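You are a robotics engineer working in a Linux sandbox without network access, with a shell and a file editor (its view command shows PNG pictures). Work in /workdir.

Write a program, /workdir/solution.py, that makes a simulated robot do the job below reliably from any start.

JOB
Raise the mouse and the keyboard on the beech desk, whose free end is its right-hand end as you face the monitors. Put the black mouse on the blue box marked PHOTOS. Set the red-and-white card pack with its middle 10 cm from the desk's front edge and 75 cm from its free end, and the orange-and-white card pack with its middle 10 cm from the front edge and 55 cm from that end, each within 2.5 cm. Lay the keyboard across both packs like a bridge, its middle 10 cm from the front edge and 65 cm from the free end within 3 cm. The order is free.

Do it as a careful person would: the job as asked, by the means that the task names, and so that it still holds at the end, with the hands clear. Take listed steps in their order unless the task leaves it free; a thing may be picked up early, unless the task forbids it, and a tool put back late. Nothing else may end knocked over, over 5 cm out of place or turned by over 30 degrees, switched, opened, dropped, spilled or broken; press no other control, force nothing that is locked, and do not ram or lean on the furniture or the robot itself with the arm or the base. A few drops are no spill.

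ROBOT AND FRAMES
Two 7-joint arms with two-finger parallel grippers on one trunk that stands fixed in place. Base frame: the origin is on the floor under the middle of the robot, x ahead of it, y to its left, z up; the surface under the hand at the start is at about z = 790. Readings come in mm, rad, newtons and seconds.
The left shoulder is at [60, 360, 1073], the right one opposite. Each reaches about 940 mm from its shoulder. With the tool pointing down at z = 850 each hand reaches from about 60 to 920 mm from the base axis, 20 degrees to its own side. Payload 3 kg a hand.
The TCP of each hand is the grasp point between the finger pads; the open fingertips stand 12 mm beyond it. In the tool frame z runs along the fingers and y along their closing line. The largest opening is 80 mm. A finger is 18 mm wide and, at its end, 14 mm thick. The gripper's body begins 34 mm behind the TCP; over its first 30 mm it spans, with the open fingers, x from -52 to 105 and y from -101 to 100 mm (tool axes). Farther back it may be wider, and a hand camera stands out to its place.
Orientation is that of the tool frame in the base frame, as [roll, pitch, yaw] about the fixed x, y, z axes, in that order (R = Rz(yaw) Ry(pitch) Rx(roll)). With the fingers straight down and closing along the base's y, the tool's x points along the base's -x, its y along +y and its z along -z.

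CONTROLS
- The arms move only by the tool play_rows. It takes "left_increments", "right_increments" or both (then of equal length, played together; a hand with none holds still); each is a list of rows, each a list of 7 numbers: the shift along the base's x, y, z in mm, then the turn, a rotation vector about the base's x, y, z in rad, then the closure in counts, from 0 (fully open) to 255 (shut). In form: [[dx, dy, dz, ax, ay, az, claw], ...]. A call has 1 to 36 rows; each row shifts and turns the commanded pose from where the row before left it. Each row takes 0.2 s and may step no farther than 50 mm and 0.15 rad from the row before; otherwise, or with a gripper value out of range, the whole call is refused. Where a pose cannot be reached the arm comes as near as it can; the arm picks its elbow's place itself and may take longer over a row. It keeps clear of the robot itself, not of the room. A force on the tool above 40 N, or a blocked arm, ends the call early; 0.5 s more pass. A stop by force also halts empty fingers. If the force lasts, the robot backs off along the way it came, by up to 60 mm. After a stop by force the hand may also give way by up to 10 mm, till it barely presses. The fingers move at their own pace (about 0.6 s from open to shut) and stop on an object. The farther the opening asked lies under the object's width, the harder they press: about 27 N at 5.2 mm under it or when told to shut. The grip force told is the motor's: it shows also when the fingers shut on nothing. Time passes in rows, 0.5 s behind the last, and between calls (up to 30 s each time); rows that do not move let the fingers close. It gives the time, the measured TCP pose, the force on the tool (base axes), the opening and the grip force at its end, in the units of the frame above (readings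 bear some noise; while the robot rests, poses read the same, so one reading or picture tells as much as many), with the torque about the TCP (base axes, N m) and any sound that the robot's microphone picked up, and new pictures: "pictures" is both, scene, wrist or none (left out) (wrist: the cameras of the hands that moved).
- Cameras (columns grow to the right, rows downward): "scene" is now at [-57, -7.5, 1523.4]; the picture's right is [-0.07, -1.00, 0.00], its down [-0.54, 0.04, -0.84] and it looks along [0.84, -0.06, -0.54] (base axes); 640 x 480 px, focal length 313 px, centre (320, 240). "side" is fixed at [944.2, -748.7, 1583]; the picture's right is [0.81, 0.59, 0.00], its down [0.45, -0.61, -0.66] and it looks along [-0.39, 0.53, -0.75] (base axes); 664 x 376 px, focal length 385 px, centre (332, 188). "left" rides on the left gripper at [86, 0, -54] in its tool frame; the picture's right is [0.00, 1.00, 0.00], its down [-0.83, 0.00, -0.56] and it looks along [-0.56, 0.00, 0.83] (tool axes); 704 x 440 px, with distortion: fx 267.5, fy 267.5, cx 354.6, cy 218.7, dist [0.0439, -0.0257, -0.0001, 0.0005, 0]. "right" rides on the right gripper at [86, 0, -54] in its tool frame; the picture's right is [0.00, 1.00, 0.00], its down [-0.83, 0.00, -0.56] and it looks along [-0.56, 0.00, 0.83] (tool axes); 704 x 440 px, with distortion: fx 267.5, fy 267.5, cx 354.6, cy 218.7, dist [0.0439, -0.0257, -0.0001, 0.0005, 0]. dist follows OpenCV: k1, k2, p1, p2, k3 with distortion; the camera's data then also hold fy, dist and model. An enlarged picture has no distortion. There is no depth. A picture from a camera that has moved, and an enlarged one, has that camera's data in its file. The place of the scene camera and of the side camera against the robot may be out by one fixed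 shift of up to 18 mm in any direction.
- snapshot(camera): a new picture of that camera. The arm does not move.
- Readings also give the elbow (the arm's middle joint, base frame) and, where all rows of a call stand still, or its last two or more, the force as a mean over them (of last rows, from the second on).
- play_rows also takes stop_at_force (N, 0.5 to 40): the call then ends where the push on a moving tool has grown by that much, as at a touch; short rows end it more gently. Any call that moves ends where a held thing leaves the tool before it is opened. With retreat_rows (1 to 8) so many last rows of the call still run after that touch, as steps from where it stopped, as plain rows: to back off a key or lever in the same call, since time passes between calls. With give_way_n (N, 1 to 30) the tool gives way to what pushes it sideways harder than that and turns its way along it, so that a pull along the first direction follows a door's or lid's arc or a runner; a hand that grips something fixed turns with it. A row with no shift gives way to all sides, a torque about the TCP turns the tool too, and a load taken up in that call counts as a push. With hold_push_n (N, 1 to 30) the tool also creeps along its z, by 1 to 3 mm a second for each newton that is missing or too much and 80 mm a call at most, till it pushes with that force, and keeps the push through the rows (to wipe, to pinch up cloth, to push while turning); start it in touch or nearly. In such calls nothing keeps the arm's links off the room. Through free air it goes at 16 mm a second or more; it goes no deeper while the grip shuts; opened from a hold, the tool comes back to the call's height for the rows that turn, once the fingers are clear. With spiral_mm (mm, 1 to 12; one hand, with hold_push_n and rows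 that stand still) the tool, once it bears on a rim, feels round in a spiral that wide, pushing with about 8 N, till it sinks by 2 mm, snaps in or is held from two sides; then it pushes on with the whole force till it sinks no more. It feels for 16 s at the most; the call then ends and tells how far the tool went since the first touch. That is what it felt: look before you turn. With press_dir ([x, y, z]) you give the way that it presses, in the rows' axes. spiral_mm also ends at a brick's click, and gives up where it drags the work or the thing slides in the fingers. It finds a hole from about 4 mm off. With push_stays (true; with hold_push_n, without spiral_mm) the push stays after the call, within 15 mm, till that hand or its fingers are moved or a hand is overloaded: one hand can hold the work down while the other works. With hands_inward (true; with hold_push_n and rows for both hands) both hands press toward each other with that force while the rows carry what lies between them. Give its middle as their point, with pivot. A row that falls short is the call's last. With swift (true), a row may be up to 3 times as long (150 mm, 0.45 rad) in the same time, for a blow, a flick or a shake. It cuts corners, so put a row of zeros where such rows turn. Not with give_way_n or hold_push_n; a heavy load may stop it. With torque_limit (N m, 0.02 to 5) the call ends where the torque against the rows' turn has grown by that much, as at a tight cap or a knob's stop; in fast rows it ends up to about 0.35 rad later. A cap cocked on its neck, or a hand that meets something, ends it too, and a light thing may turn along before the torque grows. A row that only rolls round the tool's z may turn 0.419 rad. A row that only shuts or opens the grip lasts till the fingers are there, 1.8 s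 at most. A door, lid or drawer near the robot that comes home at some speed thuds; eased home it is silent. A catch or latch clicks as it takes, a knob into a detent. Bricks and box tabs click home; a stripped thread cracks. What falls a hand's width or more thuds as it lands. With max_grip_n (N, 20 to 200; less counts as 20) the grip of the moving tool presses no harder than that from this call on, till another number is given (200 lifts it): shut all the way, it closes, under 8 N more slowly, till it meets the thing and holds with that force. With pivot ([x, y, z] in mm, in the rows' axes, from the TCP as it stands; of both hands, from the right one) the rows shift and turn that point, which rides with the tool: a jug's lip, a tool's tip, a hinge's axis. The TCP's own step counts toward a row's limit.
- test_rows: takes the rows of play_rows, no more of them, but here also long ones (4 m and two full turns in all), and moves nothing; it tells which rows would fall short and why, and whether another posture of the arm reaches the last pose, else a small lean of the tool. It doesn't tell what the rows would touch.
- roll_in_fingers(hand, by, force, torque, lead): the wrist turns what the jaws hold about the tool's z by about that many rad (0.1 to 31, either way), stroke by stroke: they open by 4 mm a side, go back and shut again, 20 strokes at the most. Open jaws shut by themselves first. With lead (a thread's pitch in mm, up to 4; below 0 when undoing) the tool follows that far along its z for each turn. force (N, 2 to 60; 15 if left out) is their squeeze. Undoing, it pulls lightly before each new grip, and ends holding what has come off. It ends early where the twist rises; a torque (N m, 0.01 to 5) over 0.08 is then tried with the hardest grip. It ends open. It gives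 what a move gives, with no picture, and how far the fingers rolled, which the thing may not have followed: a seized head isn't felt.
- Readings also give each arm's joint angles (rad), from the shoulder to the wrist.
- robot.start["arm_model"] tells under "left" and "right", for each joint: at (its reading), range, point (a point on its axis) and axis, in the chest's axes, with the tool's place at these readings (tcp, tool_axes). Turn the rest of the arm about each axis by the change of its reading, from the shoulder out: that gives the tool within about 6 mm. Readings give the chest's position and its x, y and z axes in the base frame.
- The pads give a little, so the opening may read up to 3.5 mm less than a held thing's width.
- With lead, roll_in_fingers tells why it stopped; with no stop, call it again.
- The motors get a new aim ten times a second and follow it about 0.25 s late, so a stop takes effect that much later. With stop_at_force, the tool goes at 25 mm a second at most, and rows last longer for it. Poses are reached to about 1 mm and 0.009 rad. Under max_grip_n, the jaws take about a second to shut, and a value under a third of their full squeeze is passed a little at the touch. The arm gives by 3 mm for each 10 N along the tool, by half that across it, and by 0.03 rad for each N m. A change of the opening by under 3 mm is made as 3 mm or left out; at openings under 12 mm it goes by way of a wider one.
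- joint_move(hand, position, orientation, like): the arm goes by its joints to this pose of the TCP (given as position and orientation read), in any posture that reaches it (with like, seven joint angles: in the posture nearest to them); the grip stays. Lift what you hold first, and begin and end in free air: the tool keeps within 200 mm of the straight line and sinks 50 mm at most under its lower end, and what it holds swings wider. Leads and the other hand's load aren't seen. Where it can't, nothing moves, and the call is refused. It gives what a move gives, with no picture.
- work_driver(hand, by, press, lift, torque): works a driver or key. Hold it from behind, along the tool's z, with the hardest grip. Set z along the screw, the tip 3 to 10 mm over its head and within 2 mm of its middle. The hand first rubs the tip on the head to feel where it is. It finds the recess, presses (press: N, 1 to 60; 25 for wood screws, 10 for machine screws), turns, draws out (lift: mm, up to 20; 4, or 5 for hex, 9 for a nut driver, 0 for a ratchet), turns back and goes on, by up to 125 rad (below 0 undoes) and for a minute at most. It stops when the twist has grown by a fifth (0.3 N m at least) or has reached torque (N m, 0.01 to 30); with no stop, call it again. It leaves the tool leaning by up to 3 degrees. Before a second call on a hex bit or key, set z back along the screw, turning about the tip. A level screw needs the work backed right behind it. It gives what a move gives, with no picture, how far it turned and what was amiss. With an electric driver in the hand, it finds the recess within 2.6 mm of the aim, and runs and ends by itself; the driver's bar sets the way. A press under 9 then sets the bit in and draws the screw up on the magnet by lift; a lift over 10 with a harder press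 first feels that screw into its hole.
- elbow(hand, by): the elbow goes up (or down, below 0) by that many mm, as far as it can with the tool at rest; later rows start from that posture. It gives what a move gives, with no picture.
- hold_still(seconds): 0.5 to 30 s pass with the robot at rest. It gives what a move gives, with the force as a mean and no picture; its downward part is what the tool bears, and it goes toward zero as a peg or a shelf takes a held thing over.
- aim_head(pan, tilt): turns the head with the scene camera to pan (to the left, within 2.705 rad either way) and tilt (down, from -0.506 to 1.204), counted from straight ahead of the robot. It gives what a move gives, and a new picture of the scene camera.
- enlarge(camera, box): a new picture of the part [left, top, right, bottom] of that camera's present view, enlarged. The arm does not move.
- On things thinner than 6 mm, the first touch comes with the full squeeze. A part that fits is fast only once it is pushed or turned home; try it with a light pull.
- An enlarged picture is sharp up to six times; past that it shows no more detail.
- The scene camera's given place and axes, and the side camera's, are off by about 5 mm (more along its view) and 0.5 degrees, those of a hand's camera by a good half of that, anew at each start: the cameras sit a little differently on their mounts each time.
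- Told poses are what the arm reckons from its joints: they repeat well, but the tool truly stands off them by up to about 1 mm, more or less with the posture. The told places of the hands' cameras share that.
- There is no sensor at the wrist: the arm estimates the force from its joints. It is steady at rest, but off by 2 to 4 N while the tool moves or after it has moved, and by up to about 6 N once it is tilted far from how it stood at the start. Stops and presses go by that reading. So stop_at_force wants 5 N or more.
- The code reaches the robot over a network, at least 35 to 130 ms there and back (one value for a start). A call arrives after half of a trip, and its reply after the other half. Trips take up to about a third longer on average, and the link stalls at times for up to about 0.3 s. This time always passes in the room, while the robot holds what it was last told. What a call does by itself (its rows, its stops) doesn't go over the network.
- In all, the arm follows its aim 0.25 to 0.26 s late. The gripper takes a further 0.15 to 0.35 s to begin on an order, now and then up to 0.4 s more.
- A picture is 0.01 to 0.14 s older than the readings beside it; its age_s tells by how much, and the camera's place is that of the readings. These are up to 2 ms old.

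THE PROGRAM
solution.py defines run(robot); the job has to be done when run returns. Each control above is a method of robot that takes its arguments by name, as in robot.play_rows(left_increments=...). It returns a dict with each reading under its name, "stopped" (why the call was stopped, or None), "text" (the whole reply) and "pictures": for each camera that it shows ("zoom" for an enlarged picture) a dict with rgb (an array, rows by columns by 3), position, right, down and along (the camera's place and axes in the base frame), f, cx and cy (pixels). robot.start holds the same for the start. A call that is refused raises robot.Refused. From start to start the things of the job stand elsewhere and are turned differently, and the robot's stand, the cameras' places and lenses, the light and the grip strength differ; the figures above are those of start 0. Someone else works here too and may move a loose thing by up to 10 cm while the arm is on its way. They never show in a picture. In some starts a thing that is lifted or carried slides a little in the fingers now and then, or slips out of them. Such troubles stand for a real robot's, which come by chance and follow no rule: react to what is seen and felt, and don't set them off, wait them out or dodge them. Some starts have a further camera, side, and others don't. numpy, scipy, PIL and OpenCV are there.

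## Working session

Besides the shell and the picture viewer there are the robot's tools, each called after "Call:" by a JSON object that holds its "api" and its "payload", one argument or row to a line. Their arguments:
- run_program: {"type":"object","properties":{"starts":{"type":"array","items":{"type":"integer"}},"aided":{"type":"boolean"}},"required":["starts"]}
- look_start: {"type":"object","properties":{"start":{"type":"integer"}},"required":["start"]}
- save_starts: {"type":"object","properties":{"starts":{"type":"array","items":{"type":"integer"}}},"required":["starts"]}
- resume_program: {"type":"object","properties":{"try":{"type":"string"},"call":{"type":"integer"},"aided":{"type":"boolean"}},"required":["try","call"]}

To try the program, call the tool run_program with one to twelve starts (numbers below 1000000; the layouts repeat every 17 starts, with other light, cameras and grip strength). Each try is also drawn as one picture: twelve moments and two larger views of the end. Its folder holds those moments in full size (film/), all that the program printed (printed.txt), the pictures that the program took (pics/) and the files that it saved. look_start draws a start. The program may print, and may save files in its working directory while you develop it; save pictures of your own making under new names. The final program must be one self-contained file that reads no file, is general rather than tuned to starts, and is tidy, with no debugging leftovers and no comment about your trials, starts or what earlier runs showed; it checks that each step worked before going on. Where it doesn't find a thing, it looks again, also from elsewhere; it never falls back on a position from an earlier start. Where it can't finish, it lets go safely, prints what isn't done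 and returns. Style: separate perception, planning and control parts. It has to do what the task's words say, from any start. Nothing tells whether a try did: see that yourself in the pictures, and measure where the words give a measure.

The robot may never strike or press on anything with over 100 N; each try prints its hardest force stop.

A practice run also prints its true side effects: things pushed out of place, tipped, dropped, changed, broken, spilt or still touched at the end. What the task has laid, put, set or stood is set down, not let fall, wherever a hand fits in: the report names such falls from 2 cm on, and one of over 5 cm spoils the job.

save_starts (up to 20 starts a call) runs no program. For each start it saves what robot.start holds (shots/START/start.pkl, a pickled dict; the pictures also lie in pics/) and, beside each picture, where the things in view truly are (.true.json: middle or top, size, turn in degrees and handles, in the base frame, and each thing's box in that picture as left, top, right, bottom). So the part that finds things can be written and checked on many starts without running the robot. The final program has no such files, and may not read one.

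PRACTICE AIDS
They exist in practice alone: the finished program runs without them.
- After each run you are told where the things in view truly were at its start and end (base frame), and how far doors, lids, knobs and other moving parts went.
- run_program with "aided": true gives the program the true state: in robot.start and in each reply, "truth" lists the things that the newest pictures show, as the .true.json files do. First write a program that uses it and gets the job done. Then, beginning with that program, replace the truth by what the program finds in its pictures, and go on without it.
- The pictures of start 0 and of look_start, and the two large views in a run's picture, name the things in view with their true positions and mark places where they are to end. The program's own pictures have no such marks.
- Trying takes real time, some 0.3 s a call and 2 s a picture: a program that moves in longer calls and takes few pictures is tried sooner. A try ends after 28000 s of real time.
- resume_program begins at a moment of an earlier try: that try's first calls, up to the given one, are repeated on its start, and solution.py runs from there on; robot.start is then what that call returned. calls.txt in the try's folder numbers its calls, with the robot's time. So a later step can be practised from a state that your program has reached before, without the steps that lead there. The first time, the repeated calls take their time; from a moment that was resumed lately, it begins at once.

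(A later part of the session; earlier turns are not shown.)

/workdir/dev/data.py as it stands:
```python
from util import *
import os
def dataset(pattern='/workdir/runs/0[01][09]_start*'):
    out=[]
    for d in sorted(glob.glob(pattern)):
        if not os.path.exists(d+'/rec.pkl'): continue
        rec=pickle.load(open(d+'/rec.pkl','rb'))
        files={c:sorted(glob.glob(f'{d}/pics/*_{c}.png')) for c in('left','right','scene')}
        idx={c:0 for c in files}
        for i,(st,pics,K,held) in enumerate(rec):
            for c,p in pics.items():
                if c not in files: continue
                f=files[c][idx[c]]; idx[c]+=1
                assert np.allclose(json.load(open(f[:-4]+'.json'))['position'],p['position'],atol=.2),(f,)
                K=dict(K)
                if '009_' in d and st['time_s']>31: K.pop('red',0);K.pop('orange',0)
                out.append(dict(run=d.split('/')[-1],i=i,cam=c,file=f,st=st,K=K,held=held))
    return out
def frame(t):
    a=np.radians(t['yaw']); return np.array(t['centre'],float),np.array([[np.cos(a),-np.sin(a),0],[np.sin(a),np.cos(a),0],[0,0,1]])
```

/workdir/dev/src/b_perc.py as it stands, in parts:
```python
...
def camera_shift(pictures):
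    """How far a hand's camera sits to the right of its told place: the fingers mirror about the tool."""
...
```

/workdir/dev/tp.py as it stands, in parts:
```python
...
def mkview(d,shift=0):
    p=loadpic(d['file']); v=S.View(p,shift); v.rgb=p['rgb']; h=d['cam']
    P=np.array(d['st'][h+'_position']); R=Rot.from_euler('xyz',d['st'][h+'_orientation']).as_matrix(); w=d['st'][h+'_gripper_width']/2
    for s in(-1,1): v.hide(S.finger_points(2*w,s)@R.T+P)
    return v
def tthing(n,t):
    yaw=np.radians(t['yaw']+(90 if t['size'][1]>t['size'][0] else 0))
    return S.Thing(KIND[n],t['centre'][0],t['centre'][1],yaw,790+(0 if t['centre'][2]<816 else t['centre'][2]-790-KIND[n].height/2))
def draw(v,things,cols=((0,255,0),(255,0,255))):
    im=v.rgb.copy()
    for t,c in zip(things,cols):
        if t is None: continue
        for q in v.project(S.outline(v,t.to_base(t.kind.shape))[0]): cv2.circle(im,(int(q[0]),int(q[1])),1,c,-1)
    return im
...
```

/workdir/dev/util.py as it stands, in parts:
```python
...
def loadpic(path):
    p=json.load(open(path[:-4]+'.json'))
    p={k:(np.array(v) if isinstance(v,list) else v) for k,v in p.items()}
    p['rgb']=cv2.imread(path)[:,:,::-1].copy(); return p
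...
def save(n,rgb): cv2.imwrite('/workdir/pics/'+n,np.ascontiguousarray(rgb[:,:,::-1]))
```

View /workdir/pics/m.png

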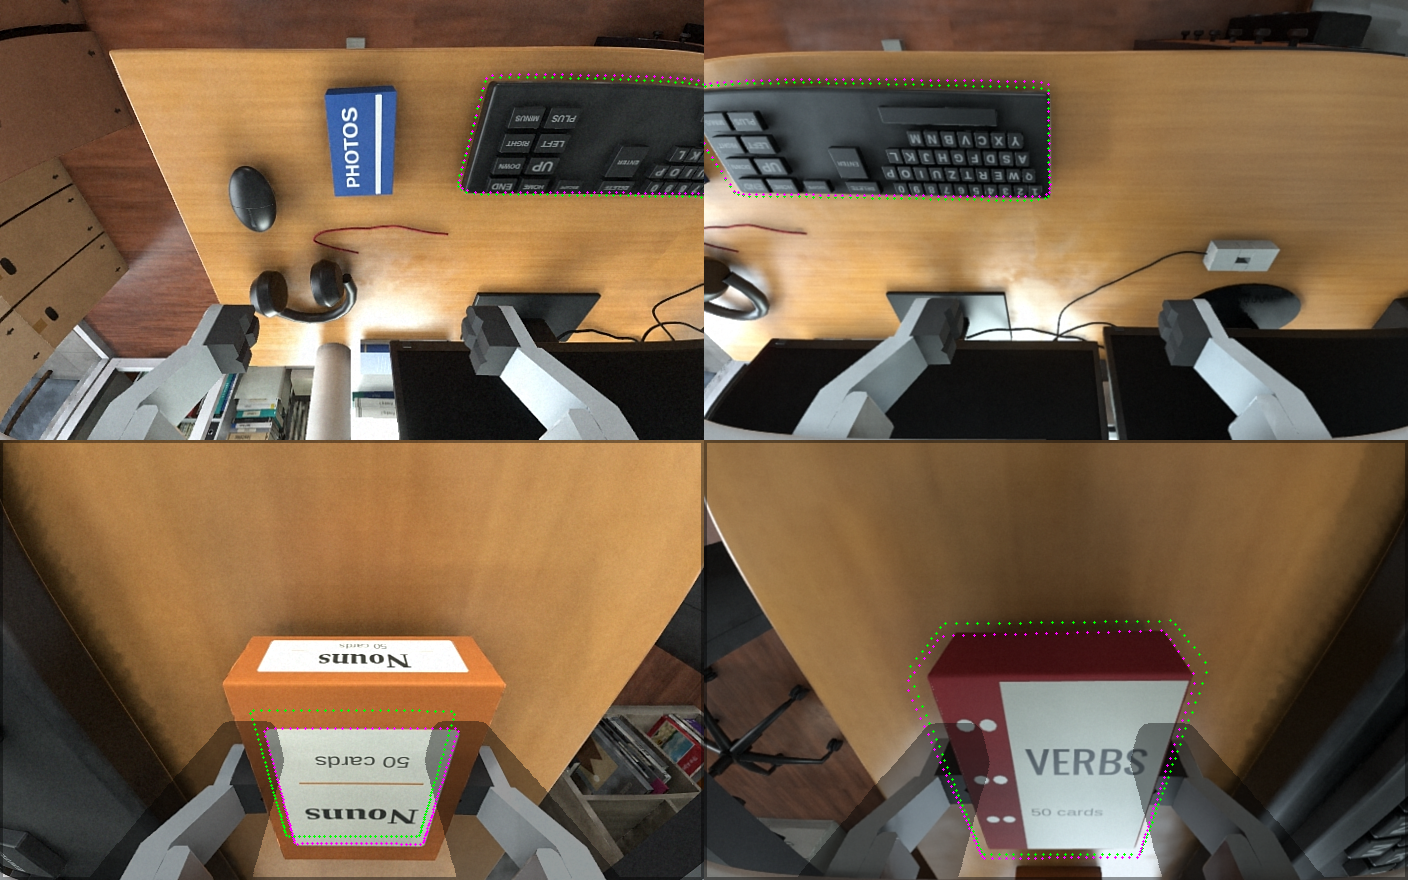

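Call:
{"api": "run_program", "payload": {
  "starts": [100,101,102,107,113,116],
  "aided": true
}}

```text
start 100: the program ran to its end; ended at 91 s after 35 calls; force stops 0; side effects: none; picture: runs/012_start100/film.png
truly, at the start (base frame, mm): computer mouse middle [830.0, -235.0, 810.0], turned -100.0 degrees; photo box middle [545.0, -481.0, 810.0], turned 95.0 degrees; flash card pack middle [607.0, 364.0, 801.0], turned 0.0 degrees; beech desk top [860.0, 220.0, 790.0], turned -90.0 degrees; flash card pack middle [593.0, -221.0, 801.0], turned 0.0 degrees; keyboard middle [750.0, 44.0, 803.0], turned -90.0 degrees; keyboard minus key middle [716.0, -131.0, 820.0], slid to -0.0 (shut 0.0, open 2.0); keyboard right key middle [744.0, -131.0, 820.0], slid to -0.0 (shut 0.0, open 2.0); keyboard plus key middle [716.0, -91.0, 820.0], slid to -0.0 (shut 0.0, open 2.0); keyboard down key middle [772.0, -131.0, 820.0], slid to -0.0 (shut 0.0, open 2.0); audio lead middle [776.0, -301.0, 793.0]; keyboard left key middle [744.0, -91.0, 820.0], slid to -0.0 (shut 0.0, open 2.0); keyboard end key middle [800.0, -131.0, 820.0], slid to -0.0 (shut 0.0, open 2.0); keyboard up key middle [772.0, -91.0, 820.0], slid to -0.0 (shut 0.0, open 2.0); keyboard home key middle [800.0, -91.0, 820.0], slid to -0.0 (shut 0.0, open 2.0); keyboard space key middle [707.0, 134.0, 818.0], slid to -0.0 (shut 0.0, open 2.0)
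truly, at the end (base frame, mm): computer mouse middle [537.0, -432.0, 850.0], turned 4.0 degrees; photo box middle [545.0, -481.0, 810.0], turned 95.0 degrees; flash card pack middle [608.0, 325.0, 801.0], turned 0.0 degrees; beech desk top [860.0, 220.0, 790.0], turned -90.0 degrees; flash card pack middle [607.0, 126.0, 801.0], turned 0.0 degrees; keyboard middle [750.0, 44.0, 803.0], turned -90.0 degrees; keyboard key y middle [733.0, 218.0, 817.0], slid to -0.0 (shut 0.0, open 2.0); keyboard key x middle [733.0, 198.0, 817.0], slid to -0.0 (shut 0.0, open 2.0); keyboard key c middle [733.0, 179.0, 818.0], slid to -0.0 (shut 0.0, open 2.0); keyboard key a middle [755.0, 225.0, 817.0], slid to -0.0 (shut 0.0, open 2.0); keyboard key s middle [755.0, 205.0, 817.0], slid to -0.0 (shut 0.0, open 2.0); keyboard space key middle [707.0, 134.0, 818.0], slid to -0.0 (shut 0.0, open 2.0); keyboard key v middle [733.0, 159.0, 818.0], slid to -0.0 (shut 0.0, open 2.0); keyboard minus key middle [716.0, -131.0, 820.0], slid to -0.0 (shut 0.0, open 2.0); keyboard key d middle [755.0, 186.0, 818.0], slid to -0.0 (shut 0.0, open 2.0); keyboard key q middle [778.0, 232.0, 817.0], slid to -0.0 (shut 0.0, open 2.0)
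truly, parts that move: keyboard minus key slides from 0 (shut) to 2 (open) mm: -0 at the start, -0 to -0 on the way, -0 at the end; keyboard right key slides from 0 (shut) to 2 (open) mm: -0 at the start, -0 to -0 on the way, -0 at the end; keyboard plus key slides from 0 (shut) to 2 (open) mm: -0 at the start, -0 to -0 on the way, -0 at the end; keyboard down key slides from 0 (shut) to 2 (open) mm: -0 at the start, -0 to -0 on the way, -0 at the end; keyboard left key slides from 0 (shut) to 2 (open) mm: -0 at the start, -0 to -0 on the way, -0 at the end; keyboard end key slides from 0 (shut) to 2 (open) mm: -0 at the start, -0 to -0 on the way, -0 at the end; keyboard up key slides from 0 (shut) to 2 (open) mm: -0 at the start, -0 to -0 on the way, -0 at the end; keyboard home key slides from 0 (shut) to 2 (open) mm: -0 at the start, -0 to -0 on the way, -0 at the end
Not done: mouse, keyboard.

start 101: the program ran to its end; ended at 313 s after 140 calls; force stops 0; side effects: none; picture: runs/012_start101/film.png
truly, at the start (base frame, mm): computer mouse middle [830.0, -185.0, 810.0], turned -100.0 degrees; photo box middle [693.0, -372.0, 810.0], turned -84.0 degrees; flash card pack middle [637.0, 387.0, 801.0], turned 0.0 degrees; beech desk top [860.0, 270.0, 790.0], turned -90.0 degrees; flash card pack middle [614.0, -142.0, 801.0], turned 0.0 degrees; keyboard middle [770.0, 90.0, 803.0], turned -90.0 degrees; keyboard key y middle [753.0, 264.0, 817.0], slid to -0.0 (shut 0.0, open 2.0); keyboard key x middle [753.0, 245.0, 818.0], slid to -0.0 (shut 0.0, open 2.0); keyboard key a middle [775.0, 271.0, 817.0], slid to -0.0 (shut 0.0, open 2.0); keyboard key c middle [753.0, 225.0, 818.0], slid to -0.0 (shut 0.0, open 2.0); keyboard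 key s middle [775.0, 252.0, 817.0], slid to -0.0 (shut 0.0, open 2.0); keyboard key v middle [753.0, 206.0, 818.0], slid to -0.0 (shut 0.0, open 2.0); keyboard space key middle [727.0, 180.0, 818.0], slid to -0.0 (shut 0.0, open 2.0); keyboard key d middle [775.0, 232.0, 818.0], slid to -0.0 (shut 0.0, open 2.0); keyboard key q middle [798.0, 278.0, 817.0], slid to -0.0 (shut 0.0, open 2.0); keyboard key b middle [753.0, 186.0, 818.0], slid to -0.0 (shut 0.0, open 2.0)
truly, at the end (base frame, mm): computer mouse middle [692.0, -370.0, 850.0], turned 5.0 degrees; photo box middle [693.0, -372.0, 810.0], turned -84.0 degrees; flash card pack middle [611.0, 195.0, 801.0], turned 0.0 degrees; beech desk top [860.0, 270.0, 790.0], turned -90.0 degrees; flash card pack middle [611.0, -7.0, 801.0], turned 0.0 degrees; keyboard middle [770.0, 90.0, 803.0], turned -90.0 degrees; keyboard minus key middle [736.0, -85.0, 820.0], slid to -0.0 (shut 0.0, open 2.0); keyboard right key middle [764.0, -85.0, 820.0], slid to -0.0 (shut 0.0, open 2.0); keyboard plus key middle [736.0, -45.0, 820.0], slid to -0.0 (shut 0.0, open 2.0); keyboard down key middle [792.0, -85.0, 820.0], slid to -0.0 (shut 0.0, open 2.0); keyboard left key middle [764.0, -45.0, 820.0], slid to -0.0 (shut 0.0, open 2.0); keyboard up key middle [792.0, -45.0, 820.0], slid to -0.0 (shut 0.0, open 2.0); keyboard end key middle [820.0, -85.0, 820.0], slid to -0.0 (shut 0.0, open 2.0); keyboard home key middle [820.0, -45.0, 820.0], slid to -0.0 (shut 0.0, open 2.0); audio lead middle [776.0, -251.0, 792.0]; keyboard key y middle [753.0, 264.0, 817.0], slid to -0.0 (shut 0.0, open 2.0)
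truly, parts that move: keyboard key y slides from 0 (shut) to 2 (open) mm: -0 at the start, -0 to -0 on the way, -0 at the end; keyboard key x slides from 0 (shut) to 2 (open) mm: -0 at the start, -0 to -0 on the way, -0 at the end; keyboard key a slides from 0 (shut) to 2 (open) mm: -0 at the start, -0 to -0 on the way, -0 at the end; keyboard key c slides from 0 (shut) to 2 (open) mm: -0 at the start, -0 to -0 on the way, -0 at the end; keyboard key s slides from 0 (shut) to 2 (open) mm: -0 at the start, -0 to -0 on the way, -0 at the end; keyboard key v slides from 0 (shut) to 2 (open) mm: -0 at the start, -0 to -0 on the way, -0 at the end; keyboard space key slides from 0 (shut) to 2 (open) mm: -0 at the start, -0 to -0 on the way, -0 at the end; keyboard key d slides from 0 (shut) to 2 (open) mm: -0 at the start, -0 to -0 on the way, -0 at the end
Looking again: the keyboard does not keep its place.
Looking again: the keyboard does not keep its place.
Looking again: the keyboard does not keep its place.
Looking again: the keyboard does not keep its place.
Looking again: the keyboard does not keep its place.
Not done: keyboard.

start 102: the program ran to its end; ended at 272 s after 133 calls; force stops 0; side effects: none; picture: runs/012_start102/film.png
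truly, at the start (base frame, mm): computer mouse middle [858.0, -234.0, 810.0], turned 87.0 degrees; photo box middle [653.0, -513.0, 810.0], turned 115.0 degrees; flash card pack middle [651.0, 331.0, 801.0], turned 0.0 degrees; beech desk top [910.0, 220.0, 790.0], turned -90.0 degrees; flash card pack middle [650.0, -210.0, 801.0], turned 0.0 degrees; keyboard middle [820.0, 40.0, 803.0], turned -90.0 degrees; keyboard key y middle [803.0, 214.0, 817.0], slid to -0.0 (shut 0.0, open 2.0); keyboard key x middle [803.0, 195.0, 818.0], slid to -0.0 (shut 0.0, open 2.0); keyboard key c middle [803.0, 175.0, 818.0], slid to -0.0 (shut 0.0, open 2.0); keyboard space key middle [777.0, 130.0, 818.0], slid to -0.0 (shut 0.0, open 2.0); keyboard key a middle [825.0, 221.0, 817.0], slid to -0.0 (shut 0.0, open 2.0); keyboard key v middle [803.0, 156.0, 818.0], slid to -0.0 (shut 0.0, open 2.0); keyboard key s middle [825.0, 202.0, 817.0], slid to -0.0 (shut 0.0, open 2.0); keyboard key d middle [825.0, 182.0, 818.0], slid to -0.0 (shut 0.0, open 2.0); keyboard key b middle [803.0, 136.0, 818.0], slid to -0.0 (shut 0.0, open 2.0); keyboard key f middle [825.0, 163.0, 818.0], slid to -0.0 (shut 0.0, open 2.0)
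truly, at the end (base frame, mm): computer mouse middle [654.0, -521.0, 850.0], turned -155.0 degrees; photo box middle [653.0, -513.0, 810.0], turned 115.0 degrees; flash card pack middle [657.0, 134.0, 801.0], turned 0.0 degrees; beech desk top [910.0, 220.0, 790.0], turned -90.0 degrees; flash card pack middle [658.0, -68.0, 801.0], turned 0.0 degrees; keyboard middle [820.0, 40.0, 803.0], turned -90.0 degrees; keyboard key y middle [803.0, 214.0, 817.0], slid to -0.0 (shut 0.0, open 2.0); keyboard key x middle [803.0, 195.0, 818.0], slid to -0.0 (shut 0.0, open 2.0); keyboard key c middle [803.0, 175.0, 818.0], slid to -0.0 (shut 0.0, open 2.0); keyboard space key middle [777.0, 130.0, 818.0], slid to -0.0 (shut 0.0, open 2.0); keyboard key a middle [825.0, 221.0, 817.0], slid to -0.0 (shut 0.0, open 2.0); keyboard key v middle [803.0, 156.0, 818.0], slid to -0.0 (shut 0.0, open 2.0); keyboard key s middle [825.0, 202.0, 817.0], slid to -0.0 (shut 0.0, open 2.0); keyboard key d middle [825.0, 182.0, 818.0], slid to -0.0 (shut 0.0, open 2.0); keyboard key b middle [803.0, 136.0, 818.0], slid to -0.0 (shut 0.0, open 2.0); keyboard key f middle [825.0, 163.0, 818.0], slid to -0.0 (shut 0.0, open 2.0)
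truly, parts that move: keyboard key y slides from 0 (shut) to 2 (open) mm: -0 at the start, -0 to -0 on the way, -0 at the end; keyboard key x slides from 0 (shut) to 2 (open) mm: -0 at the start, -0 to -0 on the way, -0 at the end; keyboard key c slides from 0 (shut) to 2 (open) mm: -0 at the start, -0 to -0 on the way, -0 at the end; keyboard space key slides from 0 (shut) to 2 (open) mm: -0 at the start, -0 to -0 on the way, -0 at the end; keyboard key a slides from 0 (shut) to 2 (open) mm: -0 at the start, -0 to -0 on the way, -0 at the end; keyboard key v slides from 0 (shut) to 2 (open) mm: -0 at the start, -0 to -0 on the way, -0 at the end; keyboard key s slides from 0 (shut) to 2 (open) mm: -0 at the start, -0 to -0 on the way, -0 at the end; keyboard key d slides from 0 (shut) to 2 (open) mm: -0 at the start, -0 to -0 on the way, -0 at the end
Looking again: the keyboard does not keep its place.
Looking again: the keyboard does not keep its place.
Looking again: the keyboard does not keep its place.
Looking again: the keyboard does not keep its place.
Looking again: the keyboard does not keep its place.
Not done: keyboard.

start 107: the program ran to its end; ended at 127 s after 58 calls; force stops 0; side effects: none; picture: runs/012_start107/film.png
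truly, at the start (base frame, mm): computer mouse middle [830.0, -185.0, 810.0], turned -100.0 degrees; photo box middle [562.0, -275.0, 810.0], turned -164.0 degrees; flash card pack middle [608.0, 388.0, 801.0], turned 0.0 degrees; beech desk top [860.0, 270.0, 790.0], turned -90.0 degrees; flash card pack middle [622.0, -140.0, 801.0], turned 0.0 degrees; keyboard middle [770.0, 90.0, 803.0], turned -90.0 degrees; keyboard key y middle [753.0, 264.0, 817.0], slid to -0.0 (shut 0.0, open 2.0); keyboard key x middle [753.0, 245.0, 818.0], slid to -0.0 (shut 0.0, open 2.0); keyboard space key middle [727.0, 180.0, 818.0], slid to -0.0 (shut 0.0, open 2.0); keyboard key c middle [753.0, 225.0, 818.0], slid to -0.0 (shut 0.0, open 2.0); keyboard key v middle [753.0, 206.0, 818.0], slid to -0.0 (shut 0.0, open 2.0); keyboard minus key middle [736.0, -85.0, 820.0], slid to -0.0 (shut 0.0, open 2.0); keyboard key a middle [775.0, 271.0, 817.0], slid to -0.0 (shut 0.0, open 2.0); keyboard key s middle [775.0, 252.0, 817.0], slid to -0.0 (shut 0.0, open 2.0); keyboard key b middle [753.0, 186.0, 818.0], slid to -0.0 (shut 0.0, open 2.0); keyboard key d middle [775.0, 232.0, 818.0], slid to -0.0 (shut 0.0, open 2.0)
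truly, at the end (base frame, mm): computer mouse middle [557.0, -276.0, 850.0], turned -75.0 degrees; photo box middle [562.0, -275.0, 810.0], turned -164.0 degrees; flash card pack middle [609.0, 193.0, 801.0], turned 0.0 degrees; beech desk top [860.0, 270.0, 790.0], turned -90.0 degrees; flash card pack middle [610.0, -8.0, 801.0], turned 0.0 degrees; keyboard middle [615.0, 91.0, 823.0], turned -92.0 degrees; keyboard key y middle [604.0, 265.0, 839.0], slid to -0.0 (shut 0.0, open 2.0); keyboard key a middle [627.0, 271.0, 839.0], slid to -0.0 (shut 0.0, open 2.0); keyboard key x middle [603.0, 246.0, 839.0], slid to -0.0 (shut 0.0, open 2.0); keyboard key q middle [649.0, 278.0, 839.0], slid to -0.0 (shut 0.0, open 2.0); keyboard key s middle [626.0, 252.0, 839.0], slid to -0.0 (shut 0.0, open 2.0); keyboard key w middle [649.0, 258.0, 839.0], slid to -0.0 (shut 0.0, open 2.0); keyboard key c middle [602.0, 226.0, 839.0], slid to -0.0 (shut 0.0, open 2.0); keyboard key one middle [672.0, 284.0, 839.0], slid to -0.0 (shut 0.0, open 2.0); keyboard key d middle [625.0, 233.0, 839.0], slid to -0.0 (shut 0.0, open 2.0); keyboard key e middle [648.0, 239.0, 839.0], slid to -0.0 (shut 0.0, open 2.0)
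truly, parts that move: keyboard key y slides from 0 (shut) to 2 (open) mm: -0 at the start, -0 to -0 on the way, -0 at the end; keyboard key x slides from 0 (shut) to 2 (open) mm: -0 at the start, -0 to -0 on the way, -0 at the end; keyboard space key slides from 0 (shut) to 2 (open) mm: -0 at the start, -0 to -0 on the way, -0 at the end; keyboard key c slides from 0 (shut) to 2 (open) mm: -0 at the start, -0 to -0 on the way, -0 at the end; keyboard key v slides from 0 (shut) to 2 (open) mm: -0 at the start, -0 to -0 on the way, -0 at the end; keyboard minus key slides from 0 (shut) to 2 (open) mm: -0 at the start, -0 to -0 on the way, -0 at the end; keyboard key a slides from 0 (shut) to 2 (open) mm: -0 at the start, -0 to -0 on the way, -0 at the end; keyboard key s slides from 0 (shut) to 2 (open) mm: -0 at the start, -0 to -0 on the way, -0 at the end
Done: the mouse and the keyboard are raised.

start 113: the program ran to its end; ended at 120 s after 51 calls; force stops 0; side effects: none; picture: runs/012_start113/film.png
truly, at the start (base frame, mm): computer mouse middle [830.0, -185.0, 810.0], turned -100.0 degrees; photo box middle [598.0, -337.0, 810.0], turned -56.0 degrees; flash card pack middle [608.0, 381.0, 801.0], turned 0.0 degrees; beech desk top [860.0, 270.0, 790.0], turned -90.0 degrees; flash card pack middle [629.0, -174.0, 801.0], turned 0.0 degrees; keyboard middle [770.0, 90.0, 803.0], turned -90.0 degrees; keyboard key y middle [753.0, 264.0, 817.0], slid to -0.0 (shut 0.0, open 2.0); keyboard key x middle [753.0, 245.0, 818.0], slid to -0.0 (shut 0.0, open 2.0); keyboard key c middle [753.0, 225.0, 818.0], slid to -0.0 (shut 0.0, open 2.0); keyboard space key middle [727.0, 180.0, 818.0], slid to -0.0 (shut 0.0, open 2.0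); keyboard key a middle [775.0, 271.0, 817.0], slid to -0.0 (shut 0.0, open 2.0); keyboard key v middle [753.0, 206.0, 818.0], slid to -0.0 (shut 0.0, open 2.0); keyboard key s middle [775.0, 252.0, 817.0], slid to -0.0 (shut 0.0, open 2.0); keyboard key d middle [775.0, 232.0, 818.0], slid to -0.0 (shut 0.0, open 2.0); keyboard key b middle [753.0, 186.0, 818.0], slid to -0.0 (shut 0.0, open 2.0); keyboard key f middle [775.0, 213.0, 818.0], slid to -0.0 (shut 0.0, open 2.0)
truly, at the end (base frame, mm): computer mouse middle [597.0, -339.0, 850.0], turned -145.0 degrees; photo box middle [598.0, -337.0, 810.0], turned -56.0 degrees; flash card pack middle [610.0, 190.0, 801.0], turned 0.0 degrees; beech desk top [860.0, 270.0, 790.0], turned -90.0 degrees; flash card pack middle [610.0, -15.0, 801.0], turned 0.0 degrees; keyboard middle [608.0, 84.0, 823.0], turned -91.0 degrees; keyboard key y middle [592.0, 258.0, 839.0], slid to -0.0 (shut 0.0, open 2.0); keyboard key a middle [615.0, 265.0, 839.0], slid to -0.0 (shut 0.0, open 2.0); keyboard key q middle [637.0, 272.0, 839.0], slid to -0.0 (shut 0.0, open 2.0); keyboard key x middle [592.0, 239.0, 839.0], slid to -0.0 (shut 0.0, open 2.0); keyboard key s middle [614.0, 245.0, 839.0], slid to -0.0 (shut 0.0, open 2.0); keyboard key w middle [637.0, 252.0, 839.0], slid to -0.0 (shut 0.0, open 2.0); keyboard key one middle [660.0, 278.0, 839.0], slid to -0.0 (shut 0.0, open 2.0); keyboard key d middle [614.0, 226.0, 839.0], slid to -0.0 (shut 0.0, open 2.0); keyboard key c middle [592.0, 219.0, 839.0], slid to -0.0 (shut 0.0, open 2.0); keyboard key two middle [660.0, 259.0, 839.0], slid to -0.0 (shut 0.0, open 2.0)
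truly, parts that move: keyboard key y slides from 0 (shut) to 2 (open) mm: -0 at the start, -0 to -0 on the way, -0 at the end; keyboard key x slides from 0 (shut) to 2 (open) mm: -0 at the start, -0 to -0 on the way, -0 at the end; keyboard key c slides from 0 (shut) to 2 (open) mm: -0 at the start, -0 to -0 on the way, -0 at the end; keyboard space key slides from 0 (shut) to 2 (open) mm: -0 at the start, -0 to -0 on the way, -0 at the end; keyboard key a slides from 0 (shut) to 2 (open) mm: -0 at the start, -0 to -0 on the way, -0 at the end; keyboard key v slides from 0 (shut) to 2 (open) mm: -0 at the start, -0 to -0 on the way, -0 at the end; keyboard key s slides from 0 (shut) to 2 (open) mm: -0 at the start, -0 to -0 on the way, -0 at the end; keyboard key d slides from 0 (shut) to 2 (open) mm: -0 at the start, -0 to -0 on the way, -0 at the end
Done: the mouse and the keyboard are raised.

start 116: the program ran to its end; ended at 107 s after 46 calls; force stops 0; side effects: none; picture: runs/012_start116/film.png
truly, at the start (base frame, mm): computer mouse middle [880.0, -185.0, 810.0], turned -100.0 degrees; photo box middle [631.0, -382.0, 810.0], turned 139.0 degrees; flash card pack middle [670.0, 390.0, 801.0], turned 0.0 degrees; beech desk top [910.0, 270.0, 790.0], turned -90.0 degrees; flash card pack middle [650.0, -160.0, 801.0], turned 0.0 degrees; keyboard middle [818.0, 98.0, 803.0], turned -90.0 degrees; keyboard space key middle [775.0, 188.0, 818.0], slid to -0.0 (shut 0.0, open 2.0); keyboard key y middle [801.0, 272.0, 817.0], slid to -0.0 (shut 0.0, open 2.0); keyboard key x middle [801.0, 253.0, 817.0], slid to -0.0 (shut 0.0, open 2.0); keyboard key c middle [801.0, 233.0, 818.0], slid to -0.0 (shut 0.0, open 2.0);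 keyboard key v middle [801.0, 214.0, 818.0], slid to -0.0 (shut 0.0, open 2.0); keyboard key b middle [801.0, 194.0, 818.0], slid to -0.0 (shut 0.0, open 2.0); keyboard key a middle [823.0, 279.0, 817.0], slid to -0.0 (shut 0.0, open 2.0); keyboard key s middle [823.0, 260.0, 817.0], slid to -0.0 (shut 0.0, open 2.0); keyboard key d middle [823.0, 240.0, 818.0], slid to -0.0 (shut 0.0, open 2.0); keyboard key n middle [801.0, 175.0, 818.0], slid to -0.0 (shut 0.0, open 2.0)
truly, at the end (base frame, mm): computer mouse middle [631.0, -378.0, 850.0], turned -129.0 degrees; photo box middle [631.0, -382.0, 810.0], turned 139.0 degrees; flash card pack middle [661.0, 207.0, 801.0], turned 0.0 degrees; beech desk top [910.0, 270.0, 790.0], turned -90.0 degrees; flash card pack middle [663.0, -15.0, 801.0], turned 0.0 degrees; keyboard middle [658.0, 89.0, 823.0], turned -91.0 degrees; keyboard key y middle [642.0, 264.0, 839.0], slid to -0.0 (shut 0.0, open 2.0); keyboard key a middle [664.0, 270.0, 839.0], slid to -0.0 (shut 0.0, open 2.0); keyboard key q middle [687.0, 277.0, 839.0], slid to -0.0 (shut 0.0, open 2.0); keyboard key x middle [642.0, 244.0, 839.0], slid to -0.0 (shut 0.0, open 2.0); keyboard key s middle [664.0, 251.0, 839.0], slid to -0.0 (shut 0.0, open 2.0); keyboard key w middle [687.0, 258.0, 839.0], slid to -0.0 (shut 0.0, open 2.0); keyboard key one middle [709.0, 284.0, 839.0], slid to -0.0 (shut 0.0, open 2.0); keyboard key d middle [664.0, 231.0, 839.0], slid to -0.0 (shut 0.0, open 2.0); keyboard key c middle [641.0, 225.0, 839.0], slid to -0.0 (shut 0.0, open 2.0); keyboard key two middle [709.0, 264.0, 839.0], slid to -0.0 (shut 0.0, open 2.0)
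truly, parts that move: keyboard space key slides from 0 (shut) to 2 (open) mm: -0 at the start, -0 to -0 on the way, -0 at the end; keyboard key y slides from 0 (shut) to 2 (open) mm: -0 at the start, -0 to -0 on the way, -0 at the end; keyboard key x slides from 0 (shut) to 2 (open) mm: -0 at the start, -0 to -0 on the way, -0 at the end; keyboard key c slides from 0 (shut) to 2 (open) mm: -0 at the start, -0 to -0 on the way, -0 at the end; keyboard key v slides from 0 (shut) to 2 (open) mm: -0 at the start, -0 to -0 on the way, -0 at the end; keyboard key b slides from 0 (shut) to 2 (open) mm: -0 at the start, -0 to -0 on the way, -0 at the end; keyboard key a slides from 0 (shut) to 2 (open) mm: -0 at the start, -0 to -0 on the way, -0 at the end; keyboard key s slides from 0 (shut) to 2 (open) mm: -0 at the start, -0 to -0 on the way, -0 at the end
Done: the mouse and the keyboard are raised.
```

```bash
cd /workdir/runs; echo 100; cut -c1-170 012_start100/log.txt | grep -v "^ test\|loneness\|clamp_room" | grep "find_desk\|camera_shift\|!!"; cut -c1-170 012_start100/log.txt | grep -v "^ test\|loneness\|clamp_room" | grep -A22 "open_steps \['mouse" | head -40; echo 101;  cut -c1-170 012_start101/log.txt | grep -A14 "open_steps \['keyb" | head -16; echo 102; cut -c1-170 012_start102/log.txt | grep -A14 "open_steps \['keyb" | head -16; grep -H find_desk 012*/log.txt | cut -c10-
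```

```text
100
   find_desk 505.0 -427.0 -0.0 true [ 510. -610.]
   camera_shift 4.1
   camera_shift 3.9
   find_desk 508.0 -424.0 -0.0 true [ 510. -610.]
   open_steps ['mouse(537.4 -431.1 94 z830)']
   grip_choices 72 (['0.35', '0.00', '24.00', '80.00'], -8, 94, 'room 8.0')
#25 play_rows t=60.6 r n10 [ 794.1 -232.8  916.5] w80 F[0.3, -0.5, 1.4] ['pictures'] 
   moved red [607.0, 126.0, 801.0] 0.0 -> [608.0, 325.0, 801.0] 0.0 tilt 0
   moved red [608.0, 325.0, 801.0] 0.0 -> [607.0, 126.0, 801.0] 0.0 tilt 0
   fit_outline mouse(829.9 -235.7 170 z790) err(-0.1 -0.7 -0.0) sup 0.95 sc [0.87, 0.6, 0.59]
   fit_outline mouse(785.0 -115.7 102 z790) err(-45.0 119.3 -67.5) sup 0.38 sc 
   fit_outline mouse(869.6 -371.7 32 z790) err(39.6 -136.7 41.9) sup 0.52 sc 
#26 play_rows t=62.0 r n3 [ 814.7 -233.5  857.6] w80 F[-0.9, -0.2, 1.7] ['pictures'] 
   moved red [607.0, 126.0, 801.0] 0.0 -> [608.0, 325.0, 801.0] 0.0 tilt 0
   moved red [608.0, 325.0, 801.0] 0.0 -> [607.0, 126.0, 801.0] 0.0 tilt 0
   fit_outline mouse(830.6 -235.8 -10 z790) err(0.6 -0.8 -0.2) sup 0.94 sc 
#27 play_rows t=64.6 r n10 [ 830.1 -235.5  812.9] w80 F[-0.5, 0.3, 1.6] ['stop_at_force'] 
   moved red [607.0, 126.0, 801.0] 0.0 -> [608.0, 325.0, 801.0] 0.0 tilt 0
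   moved red [608.0, 325.0, 801.0] 0.0 -> [607.0, 126.0, 801.0] 0.0 tilt 0
#28 play_rows t=66.3 r n1 [ 830.1 -235.3  813. ] w65 F[-0.49, 0.38, 1.52] ['max_grip_n'] 
   moved red [607.0, 126.0, 801.0] 0.0 -> [608.0, 325.0, 801.0] 0.0 tilt 0
   moved red [608.0, 325.0, 801.0] 0.0 -> [607.0, 126.0, 801.0] 0.0 tilt 0
#29 play_rows t=73.1 r n31 [ 536.6 -431.7  861.1] w65 F[-0.3, 1.5, -0.2] ['pictures'] 
   moved mouse [830.0, -235.0, 810.0] -100.0 -> [537.0, -432.0, 858.0] 4.0 tilt 0
   moved red [607.0, 126.0, 801.0] 0.0 -> [608.0, 325.0, 801.0] 0.0 tilt 0
   moved red [608.0, 325.0, 801.0] 0.0 -> [607.0, 126.0, 801.0] 0.0 tilt 0
   fit_outline mouse(551.0 -429.5 61 z837) err(14.0 2.5 -33.3) sup 0.69 sc 
101
   open_steps ['keyboard(610.7 93.1 90 z812)']
#36 play_rows t=92.6 l n1 [ 659.6  443.4 1100.3] w0 F[1.7, 1.4, -0.5] r n1 [ 661.8 -157.1 1099.6] w0 F[-1.03, -0.4, 1.87] ['max_grip_n'] 
#37 play_rows t=95.6 l n8 [749.2 333.1 918.5] w0 F[1.0, 1.7, -0.6] r n8 [ 754.1 -152.8  919.3] w0 F[-1.3, -1.2, -1.8] ['pictures'] 
   fit_outline keyboard(762.6 89.4 91 z790) err(-7.4 -0.6 0.5) sup 0.36 sc [0.9, 0.62, 0.62]
   fit_outline keyboard(753.0 193.2 94 z790) err(-17.0 103.2 3.6) sup 0.11 sc 
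   fit_outline keyboard(763.2 -7.2 90 z790) err(-6.8 -97.2 0.3) sup 0.13 sc 
   clamp_room 47.3
#38 play_rows t=97.5 l n3 [760.3 333.  852.2] w0 F[-0.6, 0.3, -0.5] r n3 [ 765.  -153.2  852.3] w0 F[0.6, 0.2, -0.5] ['pictures'] 
   fit_outline keyboard(759.7 92.8 93 z790) err(-10.3 2.8 3.3) sup 0.23 sc 
#39 play_rows t=99.1 l n4 [760.2 344.3 915.3] w0 F[0.7, 0.5, -0.6] r n4 [ 764.3 -165.   915.2] w0 F[1.6, -0.3, 0.3] [] 
#40 play_rows t=100.7 l n1 [741.6 331.6 918. ] w0 F[0.3, 0.7, 0.3] r n1 [ 745.4 -153.9  917.6] w0 F[1.1, -1.5, 0.1] ['pictures'] 
   fit_outline keyboard(762.6 89.2 91 z790) err(-7.4 -0.8 0.6) sup 0.34 sc [0.88, 0.62, 0.62]
   fit_outline keyboard(767.0 -10.0 92 z790) err(-3.0 -100.0 2.5) sup 0.13 sc 
   fit_outline keyboard(752.6 193.9 94 z790) err(-17.4 103.9 3.7) sup 0.12 sc 
   clamp_room 47.3
--
102
   open_steps ['keyboard(657.5 34.0 90 z812)']
#34 play_rows t=83.0 l n1 [ 627.4  264.1 1099.7] w0 F[-0.28, -0.02, 0.66] r n1 [ 627.3 -325.6 1098.2] w0 F[2.49, -0.6, -1.2] ['max_grip_n'] 
#35 play_rows t=85.6 l n10 [797.7 283.7 917.8] w0 F[0.8, -1.1, 1.3] r n10 [ 797.  -202.   919.1] w0 F[2.1, -0.5, -0.1] ['pictures'] 
   fit_outline keyboard(815.4 38.3 91 z790) err(-4.6 -1.7 0.7) sup 0.32 sc [0.88, 0.62, 0.61]
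   fit_outline keyboard(814.7 148.9 90 z790) err(-5.3 108.9 0.2) sup 0.11 sc 
   fit_outline keyboard(816.5 -50.6 91 z790) err(-3.5 -90.6 1.1) sup 0.16 sc 
   clamp_room 130.2
#36 play_rows t=87.3 l n3 [813.  280.3 854. ] w0 F[0.7, -0.9, 1.6] r n3 [ 818.9 -205.6  853.3] w0 F[1.3, -0.3, 0.0] ['pictures'] 
   fit_outline keyboard(815.2 43.6 93 z790) err(-4.8 3.6 2.5) sup 0.20 sc 
#37 play_rows t=88.9 l n4 [812.5 290.9 914. ] w0 F[-0.4, -0.5, 0.5] r n4 [ 818.1 -216.3  915. ] w0 F[0.2, 0.3, -1.3] [] 
#38 play_rows t=89.8 l n1 [792.7 281.7 918.4] w0 F[0.2, -0.3, 1.1] r n1 [ 799.  -205.2  917.3] w0 F[1.2, -0.2, -1.0] ['pictures'] 
   fit_outline keyboard(816.0 37.5 90 z790) err(-4.0 -2.5 0.5) sup 0.34 sc [0.87, 0.61, 0.61]
   fit_outline keyboard(816.6 -67.0 91 z790) err(-3.4 -107.0 0.7) sup 0.13 sc 
   fit_outline keyboard(815.9 145.8 90 z790) err(-4.1 105.8 -0.3) sup 0.11 sc 
   clamp_room 130.2
--
100/log.txt:   find_desk 505.0 -427.0 -0.0 true [ 510. -610.]
100/log.txt:   find_desk 508.0 -424.0 -0.0 true [ 510. -610.]
101/log.txt:   find_desk 509.9 -554.2 0.2 true [ 510. -560.]
101/log.txt:   find_desk 512.9 -557.2 0.2 true [ 510. -560.]
102/log.txt:   find_desk 551.5 -613.0 -0.0 true [ 560. -610.]
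102/log.txt:   find_desk 557.5 -616.0 -0.0 true [ 560. -610.]
107/log.txt:   find_desk 506.5 -562.0 -0.0 true [ 510. -560.]
107/log.txt:   find_desk 509.5 -559.0 -0.0 true [ 510. -560.]
113/log.txt:   find_desk 506.0 -563.8 -0.2 true [ 510. -560.]
113/log.txt:   find_desk 505.6 -565.5 -0.4 true [ 510. -560.]
116/log.txt:   find_desk 558.0 -560.1 0.2 true [ 560. -560.]
116/log.txt:   find_desk 564.0 -560.0 0.2 true [ 560. -560.]
```

```bash
cd /workdir/dev; grep -A8 "^#29" ../runs/012_start100/log.txt | grep fit_out | cut -c1-150; cat > t9.py <<'E'
from tp import *
D=dataset('/workdir/runs/01[12]_start*'); sets=[]
for run in sorted({d['run'] for d in D}):
    ds=[d for d in D if d['run']==run and d['cam']!='scene']; seen=set()
    sh={h:S.camera_shift([loadpic(d['file']) for d in ds if d['i']<=1 and d['cam']==h]) for h in('left','right')}
    for i in sorted({d['i'] for d in ds}):
        dd=[d for d in ds if d['i']==i]; st=dd[0]['st']
        if i<2 or len(dd)<2: continue
        g=tthing('keyboard',dd[0]['K']['keyboard']); z=st['right_position'][2]
        tag='raised' if g.base>800 else 'survey' if z>1050 else 'hover' if z>900 else 'near'
        if tag in seen: continue
        seen.add(tag); sets.append((tag,run,g,[mkview(d,sh[d['cam']]) for d in dd]))
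pickle.dump(sets,open('/tmp/kb.pkl','wb'))
ims=[]
for tag,run,g,vs in sets:
    if run=='012_start101' and tag in('hover','near'):
        for v in vs: ims.append(np.hstack([draw(v,[g]),np.dstack([v.maps['dark'],v.maps['black'],v.maps['black']*0]).__mul__(255).astype(np.uint8)]))
save('m.png',cv2.resize(np.vstack(ims),None,fx=.8,fy=.8))
E
python3 t9.py
```

```text
   fit_outline mouse(551.0 -429.5 61 z837) err(14.0 2.5 -33.3) sup 0.69 sc 
   fit_outline box(540.4 -436.9 95 z790) err(-4.6 44.1 -0.0) sup 0.60 sc 
```

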